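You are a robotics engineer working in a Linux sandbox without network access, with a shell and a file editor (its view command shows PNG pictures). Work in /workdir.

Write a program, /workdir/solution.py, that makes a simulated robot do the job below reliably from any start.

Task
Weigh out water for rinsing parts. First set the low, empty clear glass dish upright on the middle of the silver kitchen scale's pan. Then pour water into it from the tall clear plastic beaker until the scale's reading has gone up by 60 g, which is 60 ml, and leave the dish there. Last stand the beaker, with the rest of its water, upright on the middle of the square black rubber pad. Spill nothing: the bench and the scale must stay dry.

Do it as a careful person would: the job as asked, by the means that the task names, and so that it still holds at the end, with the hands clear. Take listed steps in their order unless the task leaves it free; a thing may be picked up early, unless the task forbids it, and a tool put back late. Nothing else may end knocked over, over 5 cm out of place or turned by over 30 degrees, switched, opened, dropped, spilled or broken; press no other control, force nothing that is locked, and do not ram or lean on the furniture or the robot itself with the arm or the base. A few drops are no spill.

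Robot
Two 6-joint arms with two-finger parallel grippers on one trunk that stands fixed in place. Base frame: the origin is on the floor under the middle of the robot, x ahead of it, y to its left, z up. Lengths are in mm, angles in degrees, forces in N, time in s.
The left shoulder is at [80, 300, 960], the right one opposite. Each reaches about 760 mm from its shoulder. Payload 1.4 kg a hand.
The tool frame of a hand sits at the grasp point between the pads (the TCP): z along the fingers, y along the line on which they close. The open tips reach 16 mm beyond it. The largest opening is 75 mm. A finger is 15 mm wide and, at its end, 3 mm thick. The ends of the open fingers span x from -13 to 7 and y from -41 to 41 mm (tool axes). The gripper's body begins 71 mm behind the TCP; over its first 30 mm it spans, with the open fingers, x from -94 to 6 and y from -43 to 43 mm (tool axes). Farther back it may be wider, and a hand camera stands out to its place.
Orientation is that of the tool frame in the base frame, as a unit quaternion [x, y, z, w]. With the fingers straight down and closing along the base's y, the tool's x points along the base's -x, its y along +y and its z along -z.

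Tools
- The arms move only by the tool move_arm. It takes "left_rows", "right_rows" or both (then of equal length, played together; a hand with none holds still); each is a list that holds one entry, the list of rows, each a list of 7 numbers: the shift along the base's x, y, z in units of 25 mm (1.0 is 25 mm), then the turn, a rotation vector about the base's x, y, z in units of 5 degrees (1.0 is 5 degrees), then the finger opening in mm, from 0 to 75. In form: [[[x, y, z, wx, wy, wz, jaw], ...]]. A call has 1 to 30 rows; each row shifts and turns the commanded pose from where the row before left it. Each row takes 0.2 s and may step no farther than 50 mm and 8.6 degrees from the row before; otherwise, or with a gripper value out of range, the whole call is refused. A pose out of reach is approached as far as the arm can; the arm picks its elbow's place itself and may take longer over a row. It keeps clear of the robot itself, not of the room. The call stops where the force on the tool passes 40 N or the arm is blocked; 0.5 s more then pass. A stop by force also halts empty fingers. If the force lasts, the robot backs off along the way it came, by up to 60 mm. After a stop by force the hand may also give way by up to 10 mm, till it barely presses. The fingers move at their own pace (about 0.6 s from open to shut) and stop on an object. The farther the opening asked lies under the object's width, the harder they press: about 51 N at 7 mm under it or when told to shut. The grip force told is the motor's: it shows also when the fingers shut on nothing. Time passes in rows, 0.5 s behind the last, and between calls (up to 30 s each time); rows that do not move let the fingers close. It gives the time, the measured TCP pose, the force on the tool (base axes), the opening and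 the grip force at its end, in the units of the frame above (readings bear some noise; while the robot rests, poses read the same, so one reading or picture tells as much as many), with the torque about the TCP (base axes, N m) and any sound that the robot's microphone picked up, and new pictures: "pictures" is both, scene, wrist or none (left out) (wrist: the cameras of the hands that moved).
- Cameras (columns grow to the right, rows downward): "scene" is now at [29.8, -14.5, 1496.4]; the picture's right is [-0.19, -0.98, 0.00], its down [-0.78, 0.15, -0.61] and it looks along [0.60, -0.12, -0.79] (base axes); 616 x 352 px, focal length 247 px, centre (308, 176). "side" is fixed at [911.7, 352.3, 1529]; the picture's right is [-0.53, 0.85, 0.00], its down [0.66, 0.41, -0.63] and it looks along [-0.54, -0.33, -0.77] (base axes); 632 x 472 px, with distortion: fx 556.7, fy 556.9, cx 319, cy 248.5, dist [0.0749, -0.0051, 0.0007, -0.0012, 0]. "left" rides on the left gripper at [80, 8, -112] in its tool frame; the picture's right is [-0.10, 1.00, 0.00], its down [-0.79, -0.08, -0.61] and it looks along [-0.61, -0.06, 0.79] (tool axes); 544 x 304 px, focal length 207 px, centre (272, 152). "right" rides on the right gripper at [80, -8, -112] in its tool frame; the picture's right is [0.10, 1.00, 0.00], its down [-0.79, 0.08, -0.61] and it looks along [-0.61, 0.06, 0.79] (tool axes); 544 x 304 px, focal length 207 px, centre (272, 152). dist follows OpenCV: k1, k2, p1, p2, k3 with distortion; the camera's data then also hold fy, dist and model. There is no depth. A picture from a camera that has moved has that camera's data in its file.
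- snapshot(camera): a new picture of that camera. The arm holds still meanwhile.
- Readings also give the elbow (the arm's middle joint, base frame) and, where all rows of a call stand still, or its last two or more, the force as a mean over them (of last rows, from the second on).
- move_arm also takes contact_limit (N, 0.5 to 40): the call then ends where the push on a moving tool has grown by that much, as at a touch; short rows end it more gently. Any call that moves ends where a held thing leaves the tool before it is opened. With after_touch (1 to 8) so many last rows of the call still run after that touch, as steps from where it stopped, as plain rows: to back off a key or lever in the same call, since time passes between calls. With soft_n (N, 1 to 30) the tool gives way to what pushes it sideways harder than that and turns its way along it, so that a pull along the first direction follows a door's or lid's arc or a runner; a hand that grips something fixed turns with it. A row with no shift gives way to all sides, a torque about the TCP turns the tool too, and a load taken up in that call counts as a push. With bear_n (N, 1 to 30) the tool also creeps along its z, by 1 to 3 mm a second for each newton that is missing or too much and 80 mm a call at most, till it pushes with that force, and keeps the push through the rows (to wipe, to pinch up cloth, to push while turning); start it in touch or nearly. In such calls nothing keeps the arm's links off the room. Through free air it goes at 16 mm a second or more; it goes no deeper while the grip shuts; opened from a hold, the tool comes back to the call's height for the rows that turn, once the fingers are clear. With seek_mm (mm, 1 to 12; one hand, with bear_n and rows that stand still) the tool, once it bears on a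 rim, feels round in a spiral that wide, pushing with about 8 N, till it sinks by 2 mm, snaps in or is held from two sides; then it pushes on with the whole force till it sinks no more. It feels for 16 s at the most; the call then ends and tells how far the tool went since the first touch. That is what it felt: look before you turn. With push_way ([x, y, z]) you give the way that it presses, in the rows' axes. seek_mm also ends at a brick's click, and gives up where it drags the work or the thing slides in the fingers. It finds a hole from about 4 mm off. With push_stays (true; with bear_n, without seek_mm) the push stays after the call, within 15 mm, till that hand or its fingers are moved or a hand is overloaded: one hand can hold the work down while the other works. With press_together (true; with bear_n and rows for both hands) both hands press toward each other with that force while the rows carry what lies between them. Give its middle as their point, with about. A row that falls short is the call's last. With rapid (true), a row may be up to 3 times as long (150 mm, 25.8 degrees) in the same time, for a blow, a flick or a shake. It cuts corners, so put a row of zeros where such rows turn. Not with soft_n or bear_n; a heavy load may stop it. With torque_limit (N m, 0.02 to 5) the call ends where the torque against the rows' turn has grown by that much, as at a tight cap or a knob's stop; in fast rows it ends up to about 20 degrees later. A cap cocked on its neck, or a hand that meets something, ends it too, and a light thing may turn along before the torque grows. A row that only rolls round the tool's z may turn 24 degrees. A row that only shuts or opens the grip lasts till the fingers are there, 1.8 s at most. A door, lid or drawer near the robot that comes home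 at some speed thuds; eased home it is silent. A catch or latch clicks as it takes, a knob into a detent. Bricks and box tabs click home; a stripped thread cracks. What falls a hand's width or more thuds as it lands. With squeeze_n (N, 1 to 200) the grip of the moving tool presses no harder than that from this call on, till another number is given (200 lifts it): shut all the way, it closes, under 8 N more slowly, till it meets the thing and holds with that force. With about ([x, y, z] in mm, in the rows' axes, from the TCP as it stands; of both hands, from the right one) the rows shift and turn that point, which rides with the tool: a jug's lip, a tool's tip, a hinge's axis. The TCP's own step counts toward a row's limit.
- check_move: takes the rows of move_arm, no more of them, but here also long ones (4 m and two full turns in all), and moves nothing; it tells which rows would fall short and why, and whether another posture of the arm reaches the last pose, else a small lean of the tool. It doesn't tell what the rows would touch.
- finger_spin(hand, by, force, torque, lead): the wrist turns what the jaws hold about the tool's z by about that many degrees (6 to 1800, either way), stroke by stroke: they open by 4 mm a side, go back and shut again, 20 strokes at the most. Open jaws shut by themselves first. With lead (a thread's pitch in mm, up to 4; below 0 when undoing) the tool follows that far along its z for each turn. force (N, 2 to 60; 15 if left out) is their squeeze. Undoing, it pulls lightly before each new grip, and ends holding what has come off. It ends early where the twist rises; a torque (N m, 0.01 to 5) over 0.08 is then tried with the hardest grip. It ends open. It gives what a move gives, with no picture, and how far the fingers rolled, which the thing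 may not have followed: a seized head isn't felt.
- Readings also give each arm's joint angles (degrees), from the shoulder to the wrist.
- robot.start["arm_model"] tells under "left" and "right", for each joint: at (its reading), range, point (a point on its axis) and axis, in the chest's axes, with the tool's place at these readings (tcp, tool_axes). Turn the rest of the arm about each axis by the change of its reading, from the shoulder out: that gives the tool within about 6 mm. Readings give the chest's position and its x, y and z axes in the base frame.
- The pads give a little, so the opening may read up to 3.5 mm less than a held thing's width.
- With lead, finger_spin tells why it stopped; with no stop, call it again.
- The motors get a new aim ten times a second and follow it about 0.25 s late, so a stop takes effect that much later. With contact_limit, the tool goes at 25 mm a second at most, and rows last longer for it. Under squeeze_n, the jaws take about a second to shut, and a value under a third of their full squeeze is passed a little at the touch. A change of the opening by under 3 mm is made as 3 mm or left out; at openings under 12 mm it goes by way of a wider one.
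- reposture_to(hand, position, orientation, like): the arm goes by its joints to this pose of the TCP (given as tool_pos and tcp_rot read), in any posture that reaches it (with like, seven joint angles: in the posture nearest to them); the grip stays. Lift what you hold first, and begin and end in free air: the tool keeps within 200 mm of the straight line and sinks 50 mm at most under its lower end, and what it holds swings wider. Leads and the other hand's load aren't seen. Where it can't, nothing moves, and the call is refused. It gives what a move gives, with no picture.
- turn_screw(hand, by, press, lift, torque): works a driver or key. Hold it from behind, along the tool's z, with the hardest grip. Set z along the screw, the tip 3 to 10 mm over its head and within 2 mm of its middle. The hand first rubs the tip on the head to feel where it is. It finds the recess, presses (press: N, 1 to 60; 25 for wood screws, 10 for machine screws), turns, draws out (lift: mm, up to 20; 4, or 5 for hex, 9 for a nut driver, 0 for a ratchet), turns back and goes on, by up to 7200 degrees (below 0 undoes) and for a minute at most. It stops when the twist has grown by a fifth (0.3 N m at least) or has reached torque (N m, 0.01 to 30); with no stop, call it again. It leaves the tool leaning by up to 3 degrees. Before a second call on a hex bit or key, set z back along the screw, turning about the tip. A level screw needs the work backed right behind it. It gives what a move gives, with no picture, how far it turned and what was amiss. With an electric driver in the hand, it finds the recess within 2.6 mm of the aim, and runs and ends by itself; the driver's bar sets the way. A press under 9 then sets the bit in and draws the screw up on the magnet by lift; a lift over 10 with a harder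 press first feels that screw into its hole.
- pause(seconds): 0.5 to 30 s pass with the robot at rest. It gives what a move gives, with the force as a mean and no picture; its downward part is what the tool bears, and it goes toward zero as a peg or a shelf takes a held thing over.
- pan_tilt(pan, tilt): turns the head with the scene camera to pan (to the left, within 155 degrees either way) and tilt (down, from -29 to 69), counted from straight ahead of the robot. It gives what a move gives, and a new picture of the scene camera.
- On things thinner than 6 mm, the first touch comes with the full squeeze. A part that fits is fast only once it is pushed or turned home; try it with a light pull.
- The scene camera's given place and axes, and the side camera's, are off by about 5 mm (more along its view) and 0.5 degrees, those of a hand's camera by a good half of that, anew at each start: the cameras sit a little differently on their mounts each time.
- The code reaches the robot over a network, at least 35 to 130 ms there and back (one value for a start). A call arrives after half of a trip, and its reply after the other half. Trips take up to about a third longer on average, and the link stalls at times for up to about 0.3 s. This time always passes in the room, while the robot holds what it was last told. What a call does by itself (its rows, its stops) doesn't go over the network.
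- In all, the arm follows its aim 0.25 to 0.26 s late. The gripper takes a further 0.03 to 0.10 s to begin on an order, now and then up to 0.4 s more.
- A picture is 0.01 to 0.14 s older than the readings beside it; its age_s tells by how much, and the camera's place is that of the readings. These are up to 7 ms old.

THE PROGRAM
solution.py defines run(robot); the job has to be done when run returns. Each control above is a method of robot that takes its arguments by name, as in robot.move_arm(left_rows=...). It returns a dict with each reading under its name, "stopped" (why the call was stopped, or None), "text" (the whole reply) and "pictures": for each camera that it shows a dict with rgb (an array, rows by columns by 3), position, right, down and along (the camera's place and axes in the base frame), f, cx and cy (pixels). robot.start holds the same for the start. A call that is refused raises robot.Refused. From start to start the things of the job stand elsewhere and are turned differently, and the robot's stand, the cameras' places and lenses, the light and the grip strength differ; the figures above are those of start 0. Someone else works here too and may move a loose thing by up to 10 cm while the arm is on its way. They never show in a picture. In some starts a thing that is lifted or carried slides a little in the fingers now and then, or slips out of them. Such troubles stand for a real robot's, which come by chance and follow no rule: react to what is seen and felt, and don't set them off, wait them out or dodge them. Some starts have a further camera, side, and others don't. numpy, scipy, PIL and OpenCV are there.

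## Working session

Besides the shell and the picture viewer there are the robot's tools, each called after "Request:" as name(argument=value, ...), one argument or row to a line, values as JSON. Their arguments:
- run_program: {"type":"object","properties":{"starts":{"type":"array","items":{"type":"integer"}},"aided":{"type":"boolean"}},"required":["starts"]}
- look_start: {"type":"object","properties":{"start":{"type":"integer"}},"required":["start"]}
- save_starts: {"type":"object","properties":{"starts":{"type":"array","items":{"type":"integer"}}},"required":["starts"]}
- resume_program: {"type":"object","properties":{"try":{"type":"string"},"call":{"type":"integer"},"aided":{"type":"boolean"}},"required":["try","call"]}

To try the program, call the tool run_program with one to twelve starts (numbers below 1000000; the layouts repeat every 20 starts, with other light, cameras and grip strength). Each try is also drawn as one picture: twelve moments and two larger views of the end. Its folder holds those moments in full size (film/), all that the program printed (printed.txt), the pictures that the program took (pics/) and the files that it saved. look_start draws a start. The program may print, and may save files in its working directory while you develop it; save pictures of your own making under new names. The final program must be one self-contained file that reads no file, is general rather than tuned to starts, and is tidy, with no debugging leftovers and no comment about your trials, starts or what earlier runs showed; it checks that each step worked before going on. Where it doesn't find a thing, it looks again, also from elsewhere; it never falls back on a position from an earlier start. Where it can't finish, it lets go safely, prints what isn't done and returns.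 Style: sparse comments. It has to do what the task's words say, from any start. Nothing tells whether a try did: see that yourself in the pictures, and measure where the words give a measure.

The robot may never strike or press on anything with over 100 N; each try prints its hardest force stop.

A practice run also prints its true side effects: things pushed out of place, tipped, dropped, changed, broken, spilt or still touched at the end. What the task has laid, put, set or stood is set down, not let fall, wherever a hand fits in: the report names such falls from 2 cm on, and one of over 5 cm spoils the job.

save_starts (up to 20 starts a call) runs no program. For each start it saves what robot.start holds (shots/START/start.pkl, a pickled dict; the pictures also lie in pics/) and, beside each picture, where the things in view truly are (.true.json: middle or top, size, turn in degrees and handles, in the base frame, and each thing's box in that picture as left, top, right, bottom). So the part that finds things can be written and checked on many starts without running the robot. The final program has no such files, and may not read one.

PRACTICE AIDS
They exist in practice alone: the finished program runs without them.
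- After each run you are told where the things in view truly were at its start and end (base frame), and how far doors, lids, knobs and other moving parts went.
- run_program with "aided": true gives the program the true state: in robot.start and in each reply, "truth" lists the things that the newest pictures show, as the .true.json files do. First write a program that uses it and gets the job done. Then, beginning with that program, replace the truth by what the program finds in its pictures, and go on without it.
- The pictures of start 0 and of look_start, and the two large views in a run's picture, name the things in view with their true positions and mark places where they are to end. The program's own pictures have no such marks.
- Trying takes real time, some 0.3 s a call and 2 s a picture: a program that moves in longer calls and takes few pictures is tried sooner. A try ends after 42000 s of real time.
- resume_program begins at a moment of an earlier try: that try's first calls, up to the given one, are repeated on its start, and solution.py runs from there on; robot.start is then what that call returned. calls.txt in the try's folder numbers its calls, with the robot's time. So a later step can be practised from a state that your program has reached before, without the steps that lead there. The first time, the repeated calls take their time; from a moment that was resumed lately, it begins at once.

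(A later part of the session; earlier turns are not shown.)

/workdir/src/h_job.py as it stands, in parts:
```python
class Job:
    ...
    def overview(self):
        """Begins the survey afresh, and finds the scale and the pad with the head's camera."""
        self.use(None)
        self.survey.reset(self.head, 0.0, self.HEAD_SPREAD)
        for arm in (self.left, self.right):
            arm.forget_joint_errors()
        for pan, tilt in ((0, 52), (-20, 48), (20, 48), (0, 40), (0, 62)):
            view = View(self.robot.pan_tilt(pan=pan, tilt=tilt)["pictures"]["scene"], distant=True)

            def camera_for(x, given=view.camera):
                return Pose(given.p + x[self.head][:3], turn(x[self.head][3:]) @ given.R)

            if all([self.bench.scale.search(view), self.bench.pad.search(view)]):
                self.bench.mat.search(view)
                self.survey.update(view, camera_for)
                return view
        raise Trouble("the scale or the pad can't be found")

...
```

Request:
run_program(
  starts=[320,321,322,323,324,325,326,327,328,329],
)

```text
start 320: the program ran to its end; ended at 461 s after 338 calls; force stops 0; side effects: none; picture: runs/031_start320/film.png
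truly, at the start (base frame, mm): glass rinsing dish middle [640.0, -80.0, 790.0], turned -1.0 degrees; kitchen scale pan top [638.0, 80.0, 778.0], turned -90.0 degrees; plastic water beaker middle [496.0, -227.0, 808.0], turned 3.0 degrees; black rubber pad middle [510.0, -100.0, 760.0], turned 180.0 degrees; kitchen scale tare button middle [534.0, 25.0, 779.0], slid to -0.0 (shut 0.0, open 2.0); kitchen scale middle [620.0, 80.0, 769.0], turned -90.0 degrees
truly, at the end (base frame, mm): glass rinsing dish middle [642.0, 78.0, 808.0], turned 26.0 degrees; kitchen scale pan top [638.0, 80.0, 778.0], turned -90.0 degrees; plastic water beaker middle [510.0, -99.0, 809.0], turned 13.0 degrees; black rubber pad middle [510.0, -100.0, 760.0], turned 180.0 degrees; kitchen scale tare button middle [534.0, 25.0, 779.0], slid to -0.0 (shut 0.0, open 2.0); kitchen scale middle [620.0, 80.0, 769.0], turned -90.0 degrees; square processor chip middle [480.0, -525.0, 763.0], turned -172.0 degrees; black memory chip middle [502.0, -504.0, 763.0], turned -149.0 degrees; salmon soldering mat middle [525.0, -448.0, 761.0], turned 180.0 degrees; blue repaired board middle [550.0, -510.0, 764.0], turned -168.0 degrees; cut shield lid middle [590.0, -500.0, 763.0], turned -103.0 degrees; steel parts dish middle [590.0, 320.0, 781.0], turned 180.0 degrees; red precision screwdriver middle [697.0, -475.0, 819.0], turned 180.0 degrees; blue precision screwdriver middle [697.0, -503.0, 819.0], turned 180.0 degrees; top bench drawer middle [629.0, 121.0, 646.0], slid to 0.0 (shut 0.0, open 340.0); yellow oil bottle cap middle [584.0, -668.0, 828.0], turned 180.0 degrees
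truly, parts that move: kitchen scale tare button slides from 0 (shut) to 2 (open) mm: -0 at the start, -0 to -0 on the way, -0 at the end; top bench drawer slides from 0 (shut) to 340 (open) mm: 0 at the start, 0 to 0 on the way, 0 at the end; soldering heat knob turns from 0 (shut) to 90 (open) degrees: 0 at the start, 0 to 0 on the way, 0 at the end; desk fan speed dial turns from 0 (shut) to 120 (open) degrees: 0 at the start, 0 to 0 on the way, 0 at the end; middle bench drawer slides from 0 (shut) to 340 (open) mm: 0 at the start, 0 to 0 on the way, 0 at the end; desk fan vanes turns from 0 (shut) to 180 (open) degrees: -0 at the start, -0 to -0 on the way, -0 at the end; shallow bench drawer slides from 0 (shut) to 340 (open) mm: 0 at the start, 0 to 0 on the way, 0 at the end
Looking again, since the right arm stopped: stopped in row 5 (right hand): the held thing left the tool; the commanded pose is now the measured one.
Looking again, since the left arm stopped: stopped in row 3 (left hand): the held thing left the tool; the commanded pose is now the measured one.
Done: the reading went up by 60 g.

start 321: the program ran to its end; ended at 245 s after 187 calls; force stops 0; side effects: none; picture: runs/031_start321/film.png
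truly, at the start (base frame, mm): glass rinsing dish middle [623.0, -22.0, 790.0], turned 177.0 degrees; kitchen scale pan top [588.0, 130.0, 778.0], turned -90.0 degrees; plastic water beaker middle [428.0, -225.0, 808.0], turned -150.0 degrees; black rubber pad middle [460.0, -50.0, 760.0], turned -180.0 degrees; steel parts dish middle [540.0, 370.0, 781.0], turned 180.0 degrees; kitchen scale tare button middle [484.0, 75.0, 779.0], slid to -0.0 (shut 0.0, open 2.0); kitchen scale middle [570.0, 130.0, 769.0], turned -90.0 degrees
truly, at the end (base frame, mm): glass rinsing dish middle [591.0, 129.0, 808.0], turned -174.0 degrees; kitchen scale pan top [588.0, 130.0, 778.0], turned -90.0 degrees; plastic water beaker middle [463.0, -50.0, 809.0], turned -131.0 degrees; black rubber pad middle [460.0, -50.0, 760.0], turned -180.0 degrees; kitchen scale tare button middle [484.0, 75.0, 779.0], slid to -0.0 (shut 0.0, open 2.0); kitchen scale middle [570.0, 130.0, 769.0], turned -90.0 degrees; square processor chip middle [430.0, -475.0, 763.0], turned -172.0 degrees; salmon soldering mat middle [475.0, -398.0, 761.0], turned -180.0 degrees; blue repaired board middle [500.0, -460.0, 764.0], turned -168.0 degrees; cut shield lid middle [540.0, -450.0, 763.0], turned -103.0 degrees; red precision screwdriver middle [647.0, -424.0, 819.0], turned 180.0 degrees; blue precision screwdriver middle [647.0, -452.0, 819.0], turned 180.0 degrees; yellow oil bottle cap middle [535.0, -618.0, 828.0], turned -180.0 degrees; yellow precision screwdriver middle [647.0, -480.0, 819.0], turned 180.0 degrees; yellow oil bottle middle [535.0, -618.0, 786.0], turned -180.0 degrees; small shield plate middle [499.0, -623.0, 760.0], turned -180.0 degrees
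truly, parts that move: kitchen scale tare button slides from 0 (shut) to 2 (open) mm: -0 at the start, -0 to -0 on the way, -0 at the end; soldering heat knob turns from 0 (shut) to 90 (open) degrees: 0 at the start, 0 to 0 on the way, 0 at the end; top bench drawer slides from 0 (shut) to 340 (open) mm: 0 at the start, 0 to 0 on the way, 0 at the end; desk fan speed dial turns from 0 (shut) to 120 (open) degrees: 0 at the start, 0 to 0 on the way, 0 at the end; shallow bench drawer slides from 0 (shut) to 340 (open) mm: 0 at the start, 0 to 0 on the way, 0 at the end; desk fan vanes turns from 0 (shut) to 180 (open) degrees: -0 at the start, -0 to -0 on the way, -0 at the end; middle bench drawer slides from 0 (shut) to 340 (open) mm: 0 at the start, 0 to 0 on the way, 0 at the end
Done: the reading went up by 62 g.

start 322: the program ran to its end; ended at 304 s after 229 calls; force stops 0; side effects: none; picture: runs/031_start322/film.png
truly, at the start (base frame, mm): glass rinsing dish middle [676.0, -130.0, 790.0], turned 90.0 degrees; kitchen scale pan top [638.0, 80.0, 778.0], turned -90.0 degrees; plastic water beaker middle [543.0, -278.0, 808.0], turned -135.0 degrees; black rubber pad middle [499.0, -116.0, 760.0], turned -171.0 degrees; steel parts dish middle [590.0, 320.0, 781.0], turned 180.0 degrees; kitchen scale tare button middle [534.0, 25.0, 779.0], slid to -0.0 (shut 0.0, open 2.0); masking tape middle [570.0, 550.0, 772.0], turned 180.0 degrees
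truly, at the end (base frame, mm): glass rinsing dish middle [642.0, 81.0, 808.0], turned 122.0 degrees; kitchen scale pan top [638.0, 80.0, 778.0], turned -90.0 degrees; plastic water beaker middle [498.0, -113.0, 809.0], turned -145.0 degrees; black rubber pad middle [499.0, -116.0, 760.0], turned -171.0 degrees; kitchen scale tare button middle [534.0, 25.0, 779.0], slid to -0.0 (shut 0.0, open 2.0); kitchen scale middle [620.0, 80.0, 769.0], turned -90.0 degrees; salmon soldering mat middle [525.0, -448.0, 761.0], turned 180.0 degrees; square processor chip middle [480.0, -525.0, 763.0], turned -172.0 degrees; blue repaired board middle [550.0, -510.0, 764.0], turned -168.0 degrees; cut shield lid middle [590.0, -500.0, 763.0], turned -103.0 degrees; red precision screwdriver middle [697.0, -475.0, 819.0], turned 180.0 degrees; blue precision screwdriver middle [697.0, -503.0, 819.0], turned 180.0 degrees; steel parts dish middle [590.0, 320.0, 781.0], turned 180.0 degrees; yellow oil bottle cap middle [584.0, -668.0, 828.0], turned 180.0 degrees; yellow precision screwdriver middle [697.0, -531.0, 819.0], turned 180.0 degrees; top bench drawer middle [629.0, 121.0, 646.0], slid to 0.0 (shut 0.0, open 340.0)
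truly, parts that move: kitchen scale tare button slides from 0 (shut) to 2 (open) mm: -0 at the start, -0 to -0 on the way, -0 at the end; top bench drawer slides from 0 (shut) to 340 (open) mm: 0 at the start, 0 to 0 on the way, 0 at the end; soldering heat knob turns from 0 (shut) to 90 (open) degrees: 0 at the start, 0 to 0 on the way, 0 at the end; curing start key slides from 0 (shut) to 2 (open) mm: -0 at the start, -0 to -0 on the way, -0 at the end; desk fan speed dial turns from 0 (shut) to 120 (open) degrees: 0 at the start, 0 to 0 on the way, 0 at the end; middle bench drawer slides from 0 (shut) to 340 (open) mm: 0 at the start, 0 to 0 on the way, 0 at the end; desk fan vanes turns from 0 (shut) to 180 (open) degrees: -0 at the start, -0 to -0 on the way, -0 at the end; shallow bench drawer slides from 0 (shut) to 340 (open) mm: 0 at the start, 0 to 0 on the way, 0 at the end
Done: the reading went up by 60 g.

start 323: the program ran to its end; ended at 244 s after 192 calls; force stops 0; side effects: none; picture: runs/031_start323/film.png
truly, at the start (base frame, mm): glass rinsing dish middle [675.0, -37.0, 790.0], turned 72.0 degrees; kitchen scale pan top [638.0, 130.0, 778.0], turned -90.0 degrees; plastic water beaker middle [483.0, -185.0, 808.0], turned -21.0 degrees; black rubber pad middle [510.0, -50.0, 760.0], turned 180.0 degrees; kitchen scale tare button middle [534.0, 75.0, 779.0], slid to -0.0 (shut 0.0, open 2.0); kitchen scale middle [620.0, 130.0, 769.0], turned -90.0 degrees
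truly, at the end (base frame, mm): glass rinsing dish middle [641.0, 130.0, 808.0], turned 57.0 degrees; kitchen scale pan top [638.0, 130.0, 778.0], turned -90.0 degrees; plastic water beaker middle [508.0, -47.0, 809.0], turned -12.0 degrees; black rubber pad middle [510.0, -50.0, 760.0], turned 180.0 degrees; kitchen scale tare button middle [534.0, 75.0, 779.0], slid to -0.0 (shut 0.0, open 2.0); kitchen scale middle [620.0, 130.0, 769.0], turned -90.0 degrees; square processor chip middle [480.0, -475.0, 763.0], turned -172.0 degrees; black memory chip middle [502.0, -454.0, 763.0], turned -149.0 degrees; salmon soldering mat middle [525.0, -398.0, 761.0], turned 180.0 degrees; blue repaired board middle [550.0, -460.0, 764.0], turned -168.0 degrees; cut shield lid middle [590.0, -450.0, 763.0], turned -103.0 degrees; yellow oil bottle cap middle [584.0, -618.0, 828.0], turned 180.0 degrees; red precision screwdriver middle [697.0, -425.0, 819.0], turned 180.0 degrees; blue precision screwdriver middle [697.0, -453.0, 819.0], turned 180.0 degrees; yellow precision screwdriver middle [697.0, -481.0, 819.0], turned 180.0 degrees; yellow oil bottle middle [584.0, -618.0, 786.0], turned 180.0 degrees
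truly, parts that move: kitchen scale tare button slides from 0 (shut) to 2 (open) mm: -0 at the start, -0 to -0 on the way, -0 at the end; soldering heat knob turns from 0 (shut) to 90 (open) degrees: 0 at the start, 0 to 0 on the way, 0 at the end; top bench drawer slides from 0 (shut) to 340 (open) mm: 0 at the start, 0 to 0 on the way, 0 at the end; desk fan speed dial turns from 0 (shut) to 120 (open) degrees: 0 at the start, 0 to 0 on the way, 0 at the end; shallow bench drawer slides from 0 (shut) to 340 (open) mm: 0 at the start, 0 to 0 on the way, 0 at the end; desk fan vanes turns from 0 (shut) to 180 (open) degrees: -0 at the start, -0 to -0 on the way, -0 at the end; middle bench drawer slides from 0 (shut) to 340 (open) mm: 0 at the start, 0 to 0 on the way, 0 at the end
Done: the reading went up by 59 g.

start 324: the program ran to its end; ended at 255 s after 189 calls; force stops 0; side effects: none; picture: runs/031_start324/film.png
truly, at the start (base frame, mm): glass rinsing dish middle [640.0, -92.0, 790.0], turned -20.0 degrees; kitchen scale pan top [588.0, 80.0, 778.0], turned -90.0 degrees; plastic water beaker middle [416.0, -242.0, 808.0], turned 104.0 degrees; black rubber pad middle [460.0, -100.0, 760.0], turned 180.0 degrees; steel parts dish middle [540.0, 320.0, 781.0], turned 180.0 degrees; kitchen scale tare button middle [484.0, 25.0, 779.0], slid to -0.0 (shut 0.0, open 2.0); masking tape middle [520.0, 550.0, 772.0], turned 180.0 degrees; kitchen scale middle [570.0, 80.0, 769.0], turned -90.0 degrees; salmon soldering mat middle [475.0, -448.0, 761.0], turned 180.0 degrees
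truly, at the end (base frame, mm): glass rinsing dish middle [591.0, 82.0, 808.0], turned -5.0 degrees; kitchen scale pan top [588.0, 80.0, 778.0], turned -90.0 degrees; plastic water beaker middle [455.0, -94.0, 809.0], turned 123.0 degrees; black rubber pad middle [460.0, -100.0, 760.0], turned 180.0 degrees; kitchen scale tare button middle [484.0, 25.0, 779.0], slid to -0.0 (shut 0.0, open 2.0); kitchen scale middle [570.0, 80.0, 769.0], turned -90.0 degrees; salmon soldering mat middle [475.0, -448.0, 761.0], turned 180.0 degrees; square processor chip middle [430.0, -525.0, 763.0], turned -172.0 degrees; blue repaired board middle [500.0, -510.0, 764.0], turned -168.0 degrees; cut shield lid middle [540.0, -500.0, 763.0], turned -103.0 degrees; red precision screwdriver middle [647.0, -475.0, 819.0], turned 180.0 degrees; blue precision screwdriver middle [647.0, -503.0, 819.0], turned 180.0 degrees; yellow precision screwdriver middle [647.0, -531.0, 819.0], turned 180.0 degrees; yellow oil bottle cap middle [534.0, -668.0, 828.0], turned 180.0 degrees; black driver stand middle [645.0, -500.0, 781.0], turned 180.0 degrees; steel parts dish middle [540.0, 320.0, 781.0], turned 180.0 degrees
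truly, parts that move: kitchen scale tare button slides from 0 (shut) to 2 (open) mm: -0 at the start, -0 to -0 on the way, -0 at the end; soldering heat knob turns from 0 (shut) to 90 (open) degrees: 0 at the start, 0 to 0 on the way, 0 at the end; top bench drawer slides from 0 (shut) to 340 (open) mm: 0 at the start, 0 to 0 on the way, 0 at the end; shallow bench drawer slides from 0 (shut) to 340 (open) mm: 0 at the start, 0 to 0 on the way, 0 at the end; desk fan speed dial turns from 0 (shut) to 120 (open) degrees: 0 at the start, 0 to 0 on the way, 0 at the end; desk fan vanes turns from 0 (shut) to 180 (open) degrees: -0 at the start, -0 to -0 on the way, -0 at the end; middle bench drawer slides from 0 (shut) to 340 (open) mm: 0 at the start, 0 to 0 on the way, 0 at the end
Done: the reading went up by 62 g.

start 325: the program ran to its end; ended at 259 s after 190 calls; force stops 0; side effects: none; picture: runs/031_start325/film.png
truly, at the start (base frame, mm): glass rinsing dish middle [677.0, -53.0, 790.0], turned -97.0 degrees; kitchen scale pan top [638.0, 130.0, 778.0], turned -90.0 degrees; plastic water beaker middle [575.0, -199.0, 808.0], turned -85.0 degrees; black rubber pad middle [498.0, -52.0, 760.0], turned -179.0 degrees; steel parts dish middle [590.0, 370.0, 781.0], turned 180.0 degrees; kitchen scale tare button middle [534.0, 75.0, 779.0], slid to -0.0 (shut 0.0, open 2.0); salmon soldering mat middle [525.0, -398.0, 761.0], turned 180.0 degrees; kitchen scale middle [620.0, 130.0, 769.0], turned -90.0 degrees
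truly, at the end (base frame, mm): glass rinsing dish middle [639.0, 132.0, 808.0], turned -121.0 degrees; kitchen scale pan top [638.0, 130.0, 778.0], turned -90.0 degrees; plastic water beaker middle [493.0, -47.0, 809.0], turned -80.0 degrees; black rubber pad middle [498.0, -52.0, 760.0], turned -179.0 degrees; kitchen scale tare button middle [534.0, 75.0, 779.0], slid to -0.0 (shut 0.0, open 2.0); kitchen scale middle [620.0, 130.0, 769.0], turned -90.0 degrees; salmon soldering mat middle [525.0, -398.0, 761.0], turned 180.0 degrees; blue repaired board middle [550.0, -460.0, 764.0], turned -168.0 degrees; yellow oil bottle cap middle [584.0, -618.0, 828.0], turned 180.0 degrees; red precision screwdriver middle [697.0, -425.0, 819.0], turned 180.0 degrees; blue precision screwdriver middle [697.0, -453.0, 819.0], turned 180.0 degrees; yellow precision screwdriver middle [697.0, -481.0, 819.0], turned 180.0 degrees; yellow oil bottle middle [584.0, -618.0, 786.0], turned 180.0 degrees; blue soldering iron middle [805.0, 48.0, 794.0], turned 180.0 degrees; top bench drawer middle [629.0, 171.0, 646.0], slid to 0.0 (shut 0.0, open 340.0); steel parts dish middle [590.0, 370.0, 781.0], turned 180.0 degrees
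truly, parts that move: kitchen scale tare button slides from 0 (shut) to 2 (open) mm: -0 at the start, -0 to -0 on the way, -0 at the end; top bench drawer slides from 0 (shut) to 340 (open) mm: 0 at the start, 0 to 0 on the way, 0 at the end; soldering heat knob turns from 0 (shut) to 90 (open) degrees: 0 at the start, 0 to 0 on the way, 0 at the end; desk fan speed dial turns from 0 (shut) to 120 (open) degrees: 0 at the start, 0 to 0 on the way, 0 at the end; desk fan vanes turns from 0 (shut) to 180 (open) degrees: -0 at the start, -0 to -0 on the way, -0 at the end; shallow bench drawer slides from 0 (shut) to 340 (open) mm: 0 at the start, 0 to 0 on the way, 0 at the end; middle bench drawer slides from 0 (shut) to 340 (open) mm: 0 at the start, 0 to 0 on the way, 0 at the end
Done: the reading went up by 62 g.

start 326: the program ran to its end; ended at 264 s after 193 calls; force stops 0; side effects: none; picture: runs/031_start326/film.png
truly, at the start (base frame, mm): glass rinsing dish middle [663.0, -77.0, 790.0], turned 169.0 degrees; kitchen scale pan top [638.0, 130.0, 778.0], turned -90.0 degrees; plastic water beaker middle [500.0, -230.0, 808.0], turned -62.0 degrees; black rubber pad middle [506.0, -63.0, 760.0], turned -91.0 degrees; steel parts dish middle [590.0, 370.0, 781.0], turned 180.0 degrees; kitchen scale tare button middle [534.0, 75.0, 779.0], slid to -0.0 (shut 0.0, open 2.0); salmon soldering mat middle [525.0, -398.0, 761.0], turned 180.0 degrees; kitchen scale middle [620.0, 130.0, 769.0], turned -90.0 degrees; black memory chip middle [502.0, -454.0, 763.0], turned -149.0 degrees
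truly, at the end (base frame, mm): glass rinsing dish middle [638.0, 133.0, 808.0], turned 160.0 degrees; kitchen scale pan top [638.0, 130.0, 778.0], turned -90.0 degrees; plastic water beaker middle [503.0, -62.0, 809.0], turned -51.0 degrees; black rubber pad middle [506.0, -63.0, 760.0], turned -91.0 degrees; kitchen scale tare button middle [534.0, 75.0, 779.0], slid to -0.0 (shut 0.0, open 2.0); kitchen scale middle [620.0, 130.0, 769.0], turned -90.0 degrees; square processor chip middle [480.0, -475.0, 763.0], turned -172.0 degrees; black memory chip middle [502.0, -454.0, 763.0], turned -149.0 degrees; salmon soldering mat middle [525.0, -398.0, 761.0], turned 180.0 degrees; blue repaired board middle [550.0, -460.0, 764.0], turned -168.0 degrees; yellow oil bottle cap middle [584.0, -618.0, 828.0], turned 180.0 degrees; red precision screwdriver middle [697.0, -425.0, 819.0], turned 180.0 degrees; blue precision screwdriver middle [697.0, -453.0, 819.0], turned 180.0 degrees; yellow precision screwdriver middle [697.0, -481.0, 819.0], turned 180.0 degrees; yellow oil bottle middle [584.0, -618.0, 786.0], turned 180.0 degrees; blue soldering iron middle [805.0, 48.0, 794.0], turned 180.0 degrees
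truly, parts that move: kitchen scale tare button slides from 0 (shut) to 2 (open) mm: -0 at the start, -0 to -0 on the way, -0 at the end; top bench drawer slides from 0 (shut) to 340 (open) mm: 0 at the start, 0 to 0 on the way, 0 at the end; soldering heat knob turns from 0 (shut) to 90 (open) degrees: 0 at the start, 0 to 0 on the way, 0 at the end; desk fan speed dial turns from 0 (shut) to 120 (open) degrees: 0 at the start, 0 to 0 on the way, 0 at the end; desk fan vanes turns from 0 (shut) to 180 (open) degrees: -0 at the start, -0 to -0 on the way, -0 at the end; shallow bench drawer slides from 0 (shut) to 340 (open) mm: 0 at the start, 0 to 0 on the way, 0 at the end; middle bench drawer slides from 0 (shut) to 340 (open) mm: 0 at the start, 0 to 0 on the way, 0 at the end
Done: the reading went up by 61 g.

start 327: the program ran to its end; ended at 248 s after 186 calls; force stops 0; side effects: none; picture: runs/031_start327/film.png
truly, at the start (base frame, mm): glass rinsing dish middle [678.0, 3.0, 790.0], turned 96.0 degrees; kitchen scale pan top [638.0, 180.0, 778.0], turned -90.0 degrees; plastic water beaker middle [547.0, -123.0, 808.0], turned -118.0 degrees; black rubber pad middle [510.0, 0.0, 760.0], turned -180.0 degrees; salmon soldering mat middle [525.0, -348.0, 761.0], turned -180.0 degrees; square processor chip middle [480.0, -425.0, 763.0], turned -172.0 degrees; blue repaired board middle [550.0, -410.0, 764.0], turned -168.0 degrees; cut shield lid middle [590.0, -400.0, 763.0], turned -103.0 degrees; red precision screwdriver middle [697.0, -374.0, 819.0], turned 180.0 degrees; blue precision screwdriver middle [697.0, -402.0, 819.0], turned 180.0 degrees; long white connector middle [593.0, -537.0, 761.0], turned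 180.0 degrees; yellow precision screwdriver middle [697.0, -430.0, 819.0], turned 180.0 degrees; black driver stand middle [695.0, -400.0, 781.0], turned 180.0 degrees; yellow oil bottle cap middle [585.0, -568.0, 828.0], turned -180.0 degrees; shallow bench drawer middle [628.0, -351.0, 646.0], slid to 0.0 (shut 0.0, open 340.0); small shield plate middle [549.0, -573.0, 760.0], turned -180.0 degrees
truly, at the end (base frame, mm): glass rinsing dish middle [642.0, 179.0, 808.0], turned 82.0 degrees; kitchen scale pan top [638.0, 180.0, 778.0], turned -90.0 degrees; plastic water beaker middle [507.0, 2.0, 809.0], turned -111.0 degrees; black rubber pad middle [510.0, 0.0, 760.0], turned -180.0 degrees; kitchen scale tare button middle [534.0, 125.0, 779.0], slid to -0.0 (shut 0.0, open 2.0); kitchen scale middle [620.0, 180.0, 769.0], turned -90.0 degrees; square processor chip middle [480.0, -425.0, 763.0], turned -172.0 degrees; salmon soldering mat middle [525.0, -348.0, 761.0], turned -180.0 degrees; blue repaired board middle [550.0, -410.0, 764.0], turned -168.0 degrees; yellow oil bottle cap middle [585.0, -568.0, 828.0], turned -180.0 degrees; cut shield lid middle [590.0, -400.0, 763.0], turned -103.0 degrees; yellow oil bottle middle [585.0, -568.0, 786.0], turned -180.0 degrees; small shield plate middle [549.0, -573.0, 760.0], turned -180.0 degrees; amber flux bottle cap middle [599.0, -618.0, 820.0], turned -180.0 degrees; blue precision screwdriver middle [697.0, -402.0, 819.0], turned 180.0 degrees; yellow precision screwdriver middle [697.0, -430.0, 819.0], turned 180.0 degrees
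truly, parts that move: shallow bench drawer slides from 0 (shut) to 340 (open) mm: 0 at the start, 0 to 0 on the way, 0 at the end; kitchen scale tare button slides from 0 (shut) to 2 (open) mm: -0 at the start, -0 to -0 on the way, -0 at the end; left mouse button slides from 0 (shut) to 1 (open) mm: -0 at the start, -0 to -0 on the way, -0 at the end; soldering heat knob turns from 0 (shut) to 90 (open) degrees: 0 at the start, 0 to 0 on the way, 0 at the end; top bench drawer slides from 0 (shut) to 340 (open) mm: 0 at the start, 0 to 0 on the way, 0 at the end; desk fan speed dial turns from 0 (shut) to 120 (open) degrees: 0 at the start, 0 to 0 on the way, 0 at the end; desk fan vanes turns from 0 (shut) to 180 (open) degrees: -0 at the start, -0 to -0 on the way, -0 at the end; middle bench drawer slides from 0 (shut) to 340 (open) mm: 0 at the start, 0 to 0 on the way, 0 at the end
Done: the reading went up by 61 g.

start 328: the program ran to its end; ended at 249 s after 183 calls; force stops 0; side effects: none; picture: runs/031_start328/film.png
truly, at the start (base frame, mm): glass rinsing dish middle [686.0, -64.0, 790.0], turned -82.0 degrees; kitchen scale pan top [638.0, 130.0, 778.0], turned -90.0 degrees; plastic water beaker middle [484.0, -195.0, 808.0], turned -97.0 degrees; black rubber pad middle [510.0, -50.0, 760.0], turned 180.0 degrees; steel parts dish middle [590.0, 370.0, 781.0], turned 180.0 degrees; kitchen scale tare button middle [534.0, 75.0, 779.0], slid to -0.0 (shut 0.0, open 2.0); salmon soldering mat middle [525.0, -398.0, 761.0], turned 180.0 degrees; kitchen scale middle [620.0, 130.0, 769.0], turned -90.0 degrees
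truly, at the end (base frame, mm): glass rinsing dish middle [635.0, 132.0, 808.0], turned -83.0 degrees; kitchen scale pan top [638.0, 130.0, 778.0], turned -90.0 degrees; plastic water beaker middle [503.0, -46.0, 809.0], turned -85.0 degrees; black rubber pad middle [510.0, -50.0, 760.0], turned 180.0 degrees; kitchen scale tare button middle [534.0, 75.0, 779.0], slid to -0.0 (shut 0.0, open 2.0); kitchen scale middle [620.0, 130.0, 769.0], turned -90.0 degrees; salmon soldering mat middle [525.0, -398.0, 761.0], turned 180.0 degrees; blue repaired board middle [550.0, -460.0, 764.0], turned -168.0 degrees; cut shield lid middle [590.0, -450.0, 763.0], turned -103.0 degrees; yellow oil bottle cap middle [584.0, -618.0, 828.0], turned 180.0 degrees; red precision screwdriver middle [697.0, -425.0, 819.0], turned 180.0 degrees; blue precision screwdriver middle [697.0, -453.0, 819.0], turned 180.0 degrees; yellow precision screwdriver middle [697.0, -481.0, 819.0], turned 180.0 degrees; yellow oil bottle middle [584.0, -618.0, 786.0], turned 180.0 degrees; blue soldering iron middle [805.0, 48.0, 794.0], turned 180.0 degrees; top bench drawer middle [629.0, 171.0, 646.0], slid to 0.0 (shut 0.0, open 340.0)
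truly, parts that move: kitchen scale tare button slides from 0 (shut) to 2 (open) mm: -0 at the start, -0 to -0 on the way, -0 at the end; shallow bench drawer slides from 0 (shut) to 340 (open) mm: 0 at the start, 0 to 0 on the way, 0 at the end; soldering heat knob turns from 0 (shut) to 90 (open) degrees: 0 at the start, 0 to 0 on the way, 0 at the end; top bench drawer slides from 0 (shut) to 340 (open) mm: 0 at the start, 0 to 0 on the way, 0 at the end; desk fan speed dial turns from 0 (shut) to 120 (open) degrees: 0 at the start, 0 to 0 on the way, 0 at the end; desk fan vanes turns from 0 (shut) to 180 (open) degrees: -0 at the start, -0 to -0 on the way, -0 at the end; middle bench drawer slides from 0 (shut) to 340 (open) mm: 0 at the start, 0 to 0 on the way, 0 at the end
Done: the reading went up by 62 g.

start 329: the program ran to its end; ended at 252 s after 193 calls; force stops 0; side effects: none; picture: runs/031_start329/film.png
truly, at the start (base frame, mm): glass rinsing dish middle [675.0, -31.0, 790.0], turned -103.0 degrees; kitchen scale pan top [638.0, 130.0, 778.0], turned -90.0 degrees; plastic water beaker middle [528.0, -217.0, 808.0], turned 18.0 degrees; black rubber pad middle [510.0, -50.0, 760.0], turned 180.0 degrees; kitchen scale tare button middle [534.0, 75.0, 779.0], slid to -0.0 (shut 0.0, open 2.0); salmon soldering mat middle [525.0, -398.0, 761.0], turned 180.0 degrees; kitchen scale middle [620.0, 130.0, 769.0], turned -90.0 degrees
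truly, at the end (base frame, mm): glass rinsing dish middle [637.0, 129.0, 808.0], turned -124.0 degrees; kitchen scale pan top [638.0, 130.0, 778.0], turned -90.0 degrees; plastic water beaker middle [511.0, -51.0, 809.0], turned 29.0 degrees; black rubber pad middle [510.0, -50.0, 760.0], turned 180.0 degrees; kitchen scale tare button middle [534.0, 75.0, 779.0], slid to -0.0 (shut 0.0, open 2.0); kitchen scale middle [620.0, 130.0, 769.0], turned -90.0 degrees; salmon soldering mat middle [525.0, -398.0, 761.0], turned 180.0 degrees; blue repaired board middle [550.0, -460.0, 764.0], turned -168.0 degrees; yellow oil bottle cap middle [584.0, -618.0, 828.0], turned 180.0 degrees; red precision screwdriver middle [697.0, -425.0, 819.0], turned 180.0 degrees; blue precision screwdriver middle [697.0, -453.0, 819.0], turned 180.0 degrees; yellow oil bottle middle [584.0, -618.0, 786.0], turned 180.0 degrees; yellow precision screwdriver middle [697.0, -481.0, 819.0], turned 180.0 degrees; blue soldering iron middle [805.0, 48.0, 794.0], turned 180.0 degrees; top bench drawer middle [629.0, 171.0, 646.0], slid to 0.0 (shut 0.0, open 340.0); steel parts dish middle [590.0, 370.0, 781.0], turned 180.0 degrees
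truly, parts that move: kitchen scale tare button slides from 0 (shut) to 2 (open) mm: -0 at the start, -0 to -0 on the way, -0 at the end; top bench drawer slides from 0 (shut) to 340 (open) mm: 0 at the start, 0 to 0 on the way, 0 at the end; left mouse button slides from 0 (shut) to 1 (open) mm: -0 at the start, -0 to -0 on the way, -0 at the end; shallow bench drawer slides from 0 (shut) to 340 (open) mm: 0 at the start, 0 to 0 on the way, 0 at the end; soldering heat knob turns from 0 (shut) to 90 (open) degrees: 0 at the start, 0 to 0 on the way, 0 at the end; desk fan speed dial turns from 0 (shut) to 120 (open) degrees: 0 at the start, 0 to 0 on the way, 0 at the end; desk fan vanes turns from 0 (shut) to 180 (open) degrees: -0 at the start, -0 to -0 on the way, -0 at the end; middle bench drawer slides from 0 (shut) to 340 (open) mm: 0 at the start, 0 to 0 on the way, 0 at the end
Done: the reading went up by 61 g.
```

```bash
cd /workdir && cmp final.py solution.py && cmp solution.py runs/031_start320/solution.py && echo same; cat src/d_display.py; ls runs/031_start321/pics | head -80 | tr '\n' ' '; echo; ls runs/031_start321/film; sed -n 60,140p runs/031_start321/calls.txt | cut -c1-110
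```

```text
same
# The display's digits and its "g", at one character to the millimetre.
FONT = """
|           |           |           |           |           |           |
|   .:++:.  |    .:::   |   .:+++.  |   .:++:.  |      .::. | .::++++::.|
|  .+#####: |  .:+##+.  |  :+#####: | .:+#####: |     .+##: | .+#+++##+.|
| .:#:..+#+.| .:+###+.  | .+#:..+##.| :++:..+##.|    .:###: | .++:    . |
| .++.  .##.| .:::+#:.  | .++.  .+#:| .+:.  .##.|    :+###: | .++.      |
| :#+.  .+#:|    .+#:.  |       .+#:|       .+#.|   .+::+#: | :++:      |
| :#+.  .+#:|    .+#+.  |      .:#+.|     ..:+:.|  .:+..+#: | :###+++:. |
| :#:   .+#:|    .+#:.  |     .:++: |   .:+#+:. |  :+: .+#: | :###+###+.|
| :#+   .+#:|    .+#:.  |    .:#+:. |    .+##+. | .+:   +#: | .::.. :##:|
| :#+   .+#:|    .+#:.  |   .+#+:   |      .:##.|.:+:  .+#: |       .+#+|
|.:#+.  .+#:|    .+#:.  |  .+++.    |       .+#:|:+##+++###+|        +#+|
| .##.  .++.|    .+#:   | .:#:.     |.:+:   .+#:|.:++++####+| .:.   .+#+|
| .+#+..+#:.|  ...+#+.. |.:##+......|.:##:..:##:|      .+#: |.:##: .:#+.|
|  .#####+. | :+#######:| :########:| .+######:.|      .+#: |..+###+##: |
|   .:++:.  | .:+++:+++:| .:::::::::|  .:+++::. |      .:+. |  .:+++:.. |
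|           |           |           |           |           |           |
|           |           |           |           |           |
|   ..:+:.  |.:++++++++:|  ..:+++.  |   .:+::.  |  .:+++.:+:|
|  .:+####: |.:########+| .:+#+###+.| .:+####+. | .+#+:++##+|
|  :++..+#+.|  .....+##:| :++:  :##:| .++:..+#+.| :#+.  :##:|
| .++:   ...|       :++.| :#+.  .+#:| :#+.  .##.|.+#:   .+#:|
| :++.      |      .++: | :##.  .+#:| :#:   .+#:|.+#:    +#:|
| :#+.::+:  |     .+#:. |  :#+..:+:.| :#+   .+#:|.+#:    :#:|
| :##++###+.|     :#+.  |  .+####+. | :##:  :##:|.+#:   .+#:|
| :##:..:##:|    .+#:   | .:++::##: | .+##+++##:| +#+.  .+#:|
| :#+.  .+#:|    :##.   | :++.  .##:|  .:++::##:| :##+::+##:|
|.:#+.  .+#:|   .+#+.   |.+#:    +#+|       .+#.|  :##+::+#:|
| :#+.  .+#:|   .+#:    |.+#:   .+#+|....   .++.|    ..  +#:|
| .+#+. :++.|   :##:    |.:##.  .+#:|.:##:..+#:.| ...   .+#:|
|  .+####+:.|  .:##.    | .+##+++#+.| .+#####+. | :##:..:#+.|
|   .:++:.. |   .::.    |  .:+++::. |  .:++::.  |  :###+++. |
|           |           |           |           |   .....   |
"""
DISPLAY = np.array([-86.0, 0.0])


def font_glyphs():
    lines = [line.split("|")[1:-1] for line in FONT.strip().splitlines()]
    pictures = [*zip(*lines[:16]), *zip(*lines[16:])]
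    return [cv2.resize(np.float32([[" .:+#".index(c) for c in row] for row in picture]), None, fx=2, fy=2)
            for picture in pictures]


def read_text(view, scale, size):
    """How well text of this size fits the display, and its number, or None where that is not plain to read."""
    up, right = size * np.array(np.meshgrid(np.arange(22, -22, -0.5), np.arange(-42, 42, 0.5), indexing="ij"))
    grey = sample(view.rgb.mean(-1), view.project(scale.to_world(DISPLAY + np.stack([up, -right], -1)) + 1.5 * Z))
    ink = cv2.GaussianBlur(1 - grey / (1 + cv2.morphologyEx(grey, cv2.MORPH_CLOSE, np.ones((15, 15)))), (0, 0), 0.8)
    fits = np.array([cv2.dilate(cv2.matchTemplate(ink, glyph, cv2.TM_CCOEFF_NORMED), np.ones((3, 3)))
                     for glyph in font_glyphs()])
    # Each digit's fit, moved to where the "g" stands for the last, second last and third last digit.
    offsets = (34, 57, 79)
    slots = np.array([np.roll(fits[:10], (7, offset), (1, 2)) for offset in offsets])
    totals = fits[10] + np.cumsum(slots.max(1) - 0.65, 0)
    last, row, column = np.unravel_index(totals.argmax(), totals.shape)
    scores = slots[last::-1, :, row, column]
    ranked = np.sort(scores)
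    if min(fits[10, row, column], ranked[:, -1].min()) < 0.75 or (ranked[:, -1] - ranked[:, -2]).min() < 0.02:
        return totals.max(), None
    middle = np.roll(ink[row + 10:row + 14], offsets[last] - column, 1)
    minus = middle[:, -10:-3].mean() > 0.4 * middle[:, :22].max()
    return totals.max(), int("-" * bool(minus) + "".join(map(str, scores.argmax(1))))


def read_display(view, scale):
    """The grams that the scale shows in a view. Short numbers are shown larger."""
    return max((read_text(view, scale, size) for size in (1.0, 1.09)), key=lambda text: text[0])[1]
000_left.json 000_left.png 000_right.json 000_right.png 000_scene.json 000_scene.png 000_side.json 000_side.png 002_left.json 002_left.png 005_right.json 005_right.png 006_scene.json 006_scene.png 008_left.json 008_left.png 010_left.json 010_left.png 014_right.json 014_right.png 017_right.json 017_right.png 019_right.json 019_right.png 023_left.json 023_left.png 027_left.json 027_left.png 032_left.json 032_left.png 039_left.json 039_left.png 041_left.json 041_left.png 045_left.json 045_left.png 047_left.json 047_left.png 050_left.json 050_left.png 057_left.json 057_left.png 065_left.json 065_left.png 068_left.json 068_left.png 072_left.json 072_left.png 076_left.json 076_left.png 083_left.json 083_left.png 086_left.json 086_left.png 089_left.json 089_left.png 092_left.json 092_left.png 095_left.json 095_left.png 098_left.json 098_left.png 100_left.json 100_left.png 103_left.json 103_left.png 105_left.json 105_left.png 110_left.json 110_left.png 115_right.json 115_right.png 117_right.json 117_right.png 121_right.json 121_right.png 123_right.json 123_right.png 125_left.json 125_left.png 
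00_0s.png
01_15s.png
02_36s.png
03_52s.png
04_68s.png
05_88s.png
06_109s.png
07_134s.png
08_158s.png
09_186s.png
10_220s.png
11_245s.png
60 83.5 s move_arm
61 84.2 s move_arm
62 85.0 s move_arm
63 85.0 s snapshot
64 87.9 s move_arm
65 88.7 s move_arm
66 89.4 s move_arm
67 90.2 s move_arm
68 91.0 s move_arm
69 91.0 s snapshot
70 93.8 s move_arm
71 93.8 s snapshot
72 96.8 s move_arm
73 97.5 s move_arm
74 97.6 s snapshot
75 101.0 s move_arm
76 101.0 s snapshot
77 104.5 s move_arm
78 105.3 s move_arm
79 105.4 s snapshot
80 108.7 s move_arm
81 108.8 s snapshot
82 112.2 s move_arm
83 112.2 s snapshot
84 115.7 s move_arm
85 115.7 s snapshot
86 119.3 s move_arm
87 119.3 s snapshot
88 126.6 s move_arm
89 128.2 s move_arm
90 130.7 s move_arm
91 130.7 s snapshot
92 133.2 s move_arm
93 133.9 s move_arm
94 135.1 s pause
95 135.1 s snapshot
96 136.5 s pause
97 136.6 s snapshot
98 140.5 s move_arm
99 141.7 s pause
100 141.8 s snapshot
101 143.1 s pause
102 143.2 s snapshot
103 145.2 s move_arm
104 145.3 s snapshot
105 147.8 s move_arm
106 148.5 s move_arm
107 149.3 s move_arm
108 150.0 s move_arm
109 150.8 s move_arm
110 153.4 s move_arm
111 154.5 s pause
112 154.6 s snapshot
113 155.9 s pause
114 156.0 s snapshot
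115 157.5 s move_arm
116 157.6 s snapshot
117 159.9 s move_arm
118 162.5 s move_arm
119 163.7 s pause
120 163.7 s snapshot
121 165.0 s pause
122 165.1 s snapshot
123 166.4 s move_arm
124 166.5 s snapshot
125 168.8 s move_arm
126 171.3 s move_arm
127 172.4 s pause
128 172.5 s snapshot
129 173.9 s pause
130 174.0 s snapshot
131 175.1 s move_arm
132 175.2 s snapshot
133 177.5 s move_arm
134 178.2 s move_arm
135 180.0 s move_arm
136 181.1 s pause
137 181.2 s snapshot
138 182.5 s pause
139 182.6 s snapshot
140 183.7 s move_arm
```

View /workdir/runs/031_start320/film.png

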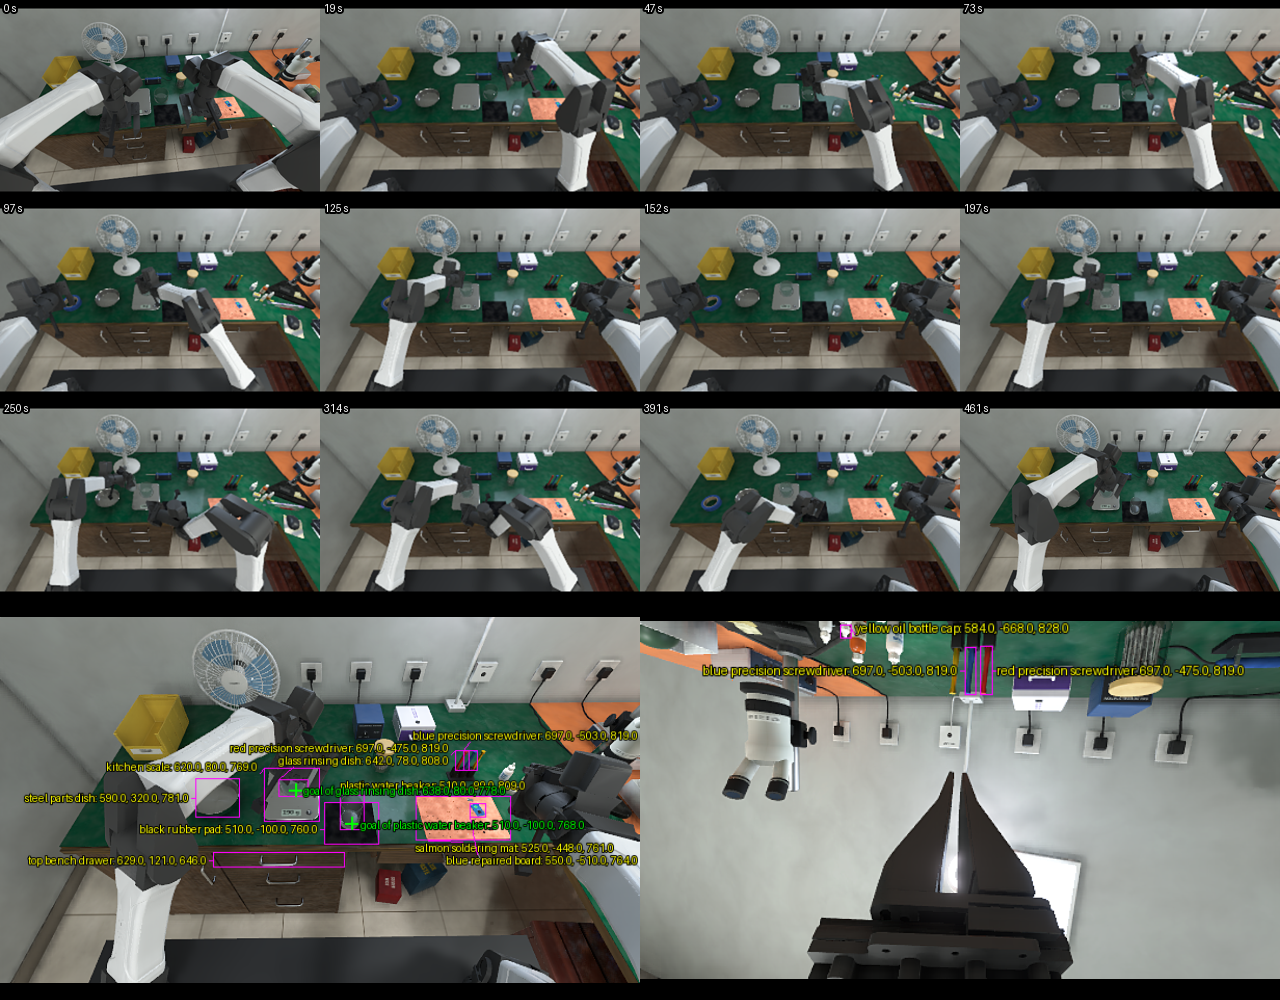

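```bash
cd /workdir && cat > disp.py <<'P'
# disp.py run -> v/a.png : display before the pour, after it, and the last view from above
import sys,glob,cv2,numpy as np
rows=[]
for run in sorted(glob.glob(f'runs/{sys.argv[1]}_start*')):
    calls=[l.split()[-1] for l in open(run+'/calls.txt') if l.strip() and l.split()[0].isdigit()]
    pics=[f for f in sorted(glob.glob(run+'/pics/*.png')) if not f.split('/')[-1].startswith('000')]
    shots=[i for i,c in enumerate(calls) if c in('snapshot','pan_tilt')]
    assert len(shots)==len(pics),(len(shots),len(pics))
    reads=[p for p,i in zip(pics,shots) if calls[i-1]=='pause']
    def ld(f): return cv2.imread(f)
    ims=[ld(reads[0]),ld(reads[-1])]
    ims=[cv2.resize(im[40:264,110:434],(289,200),interpolation=cv2.INTER_AREA) for im in ims]
    ims.append(cv2.resize(ld(pics[-1])[::-1,::-1],(358,200),interpolation=cv2.INTER_AREA))
    r=np.hstack(ims); cv2.putText(r,run[-3:],(5,18),0,0.6,(0,255,255),2); rows.append(r)
while len(rows)%2: rows.append(rows[0]*0)
cv2.imwrite('v/a.png',np.vstack([np.hstack(rows[i:i+2]) for i in range(0,len(rows),2)]))
P
python3 disp.py 031
```

```text
(no output)
```

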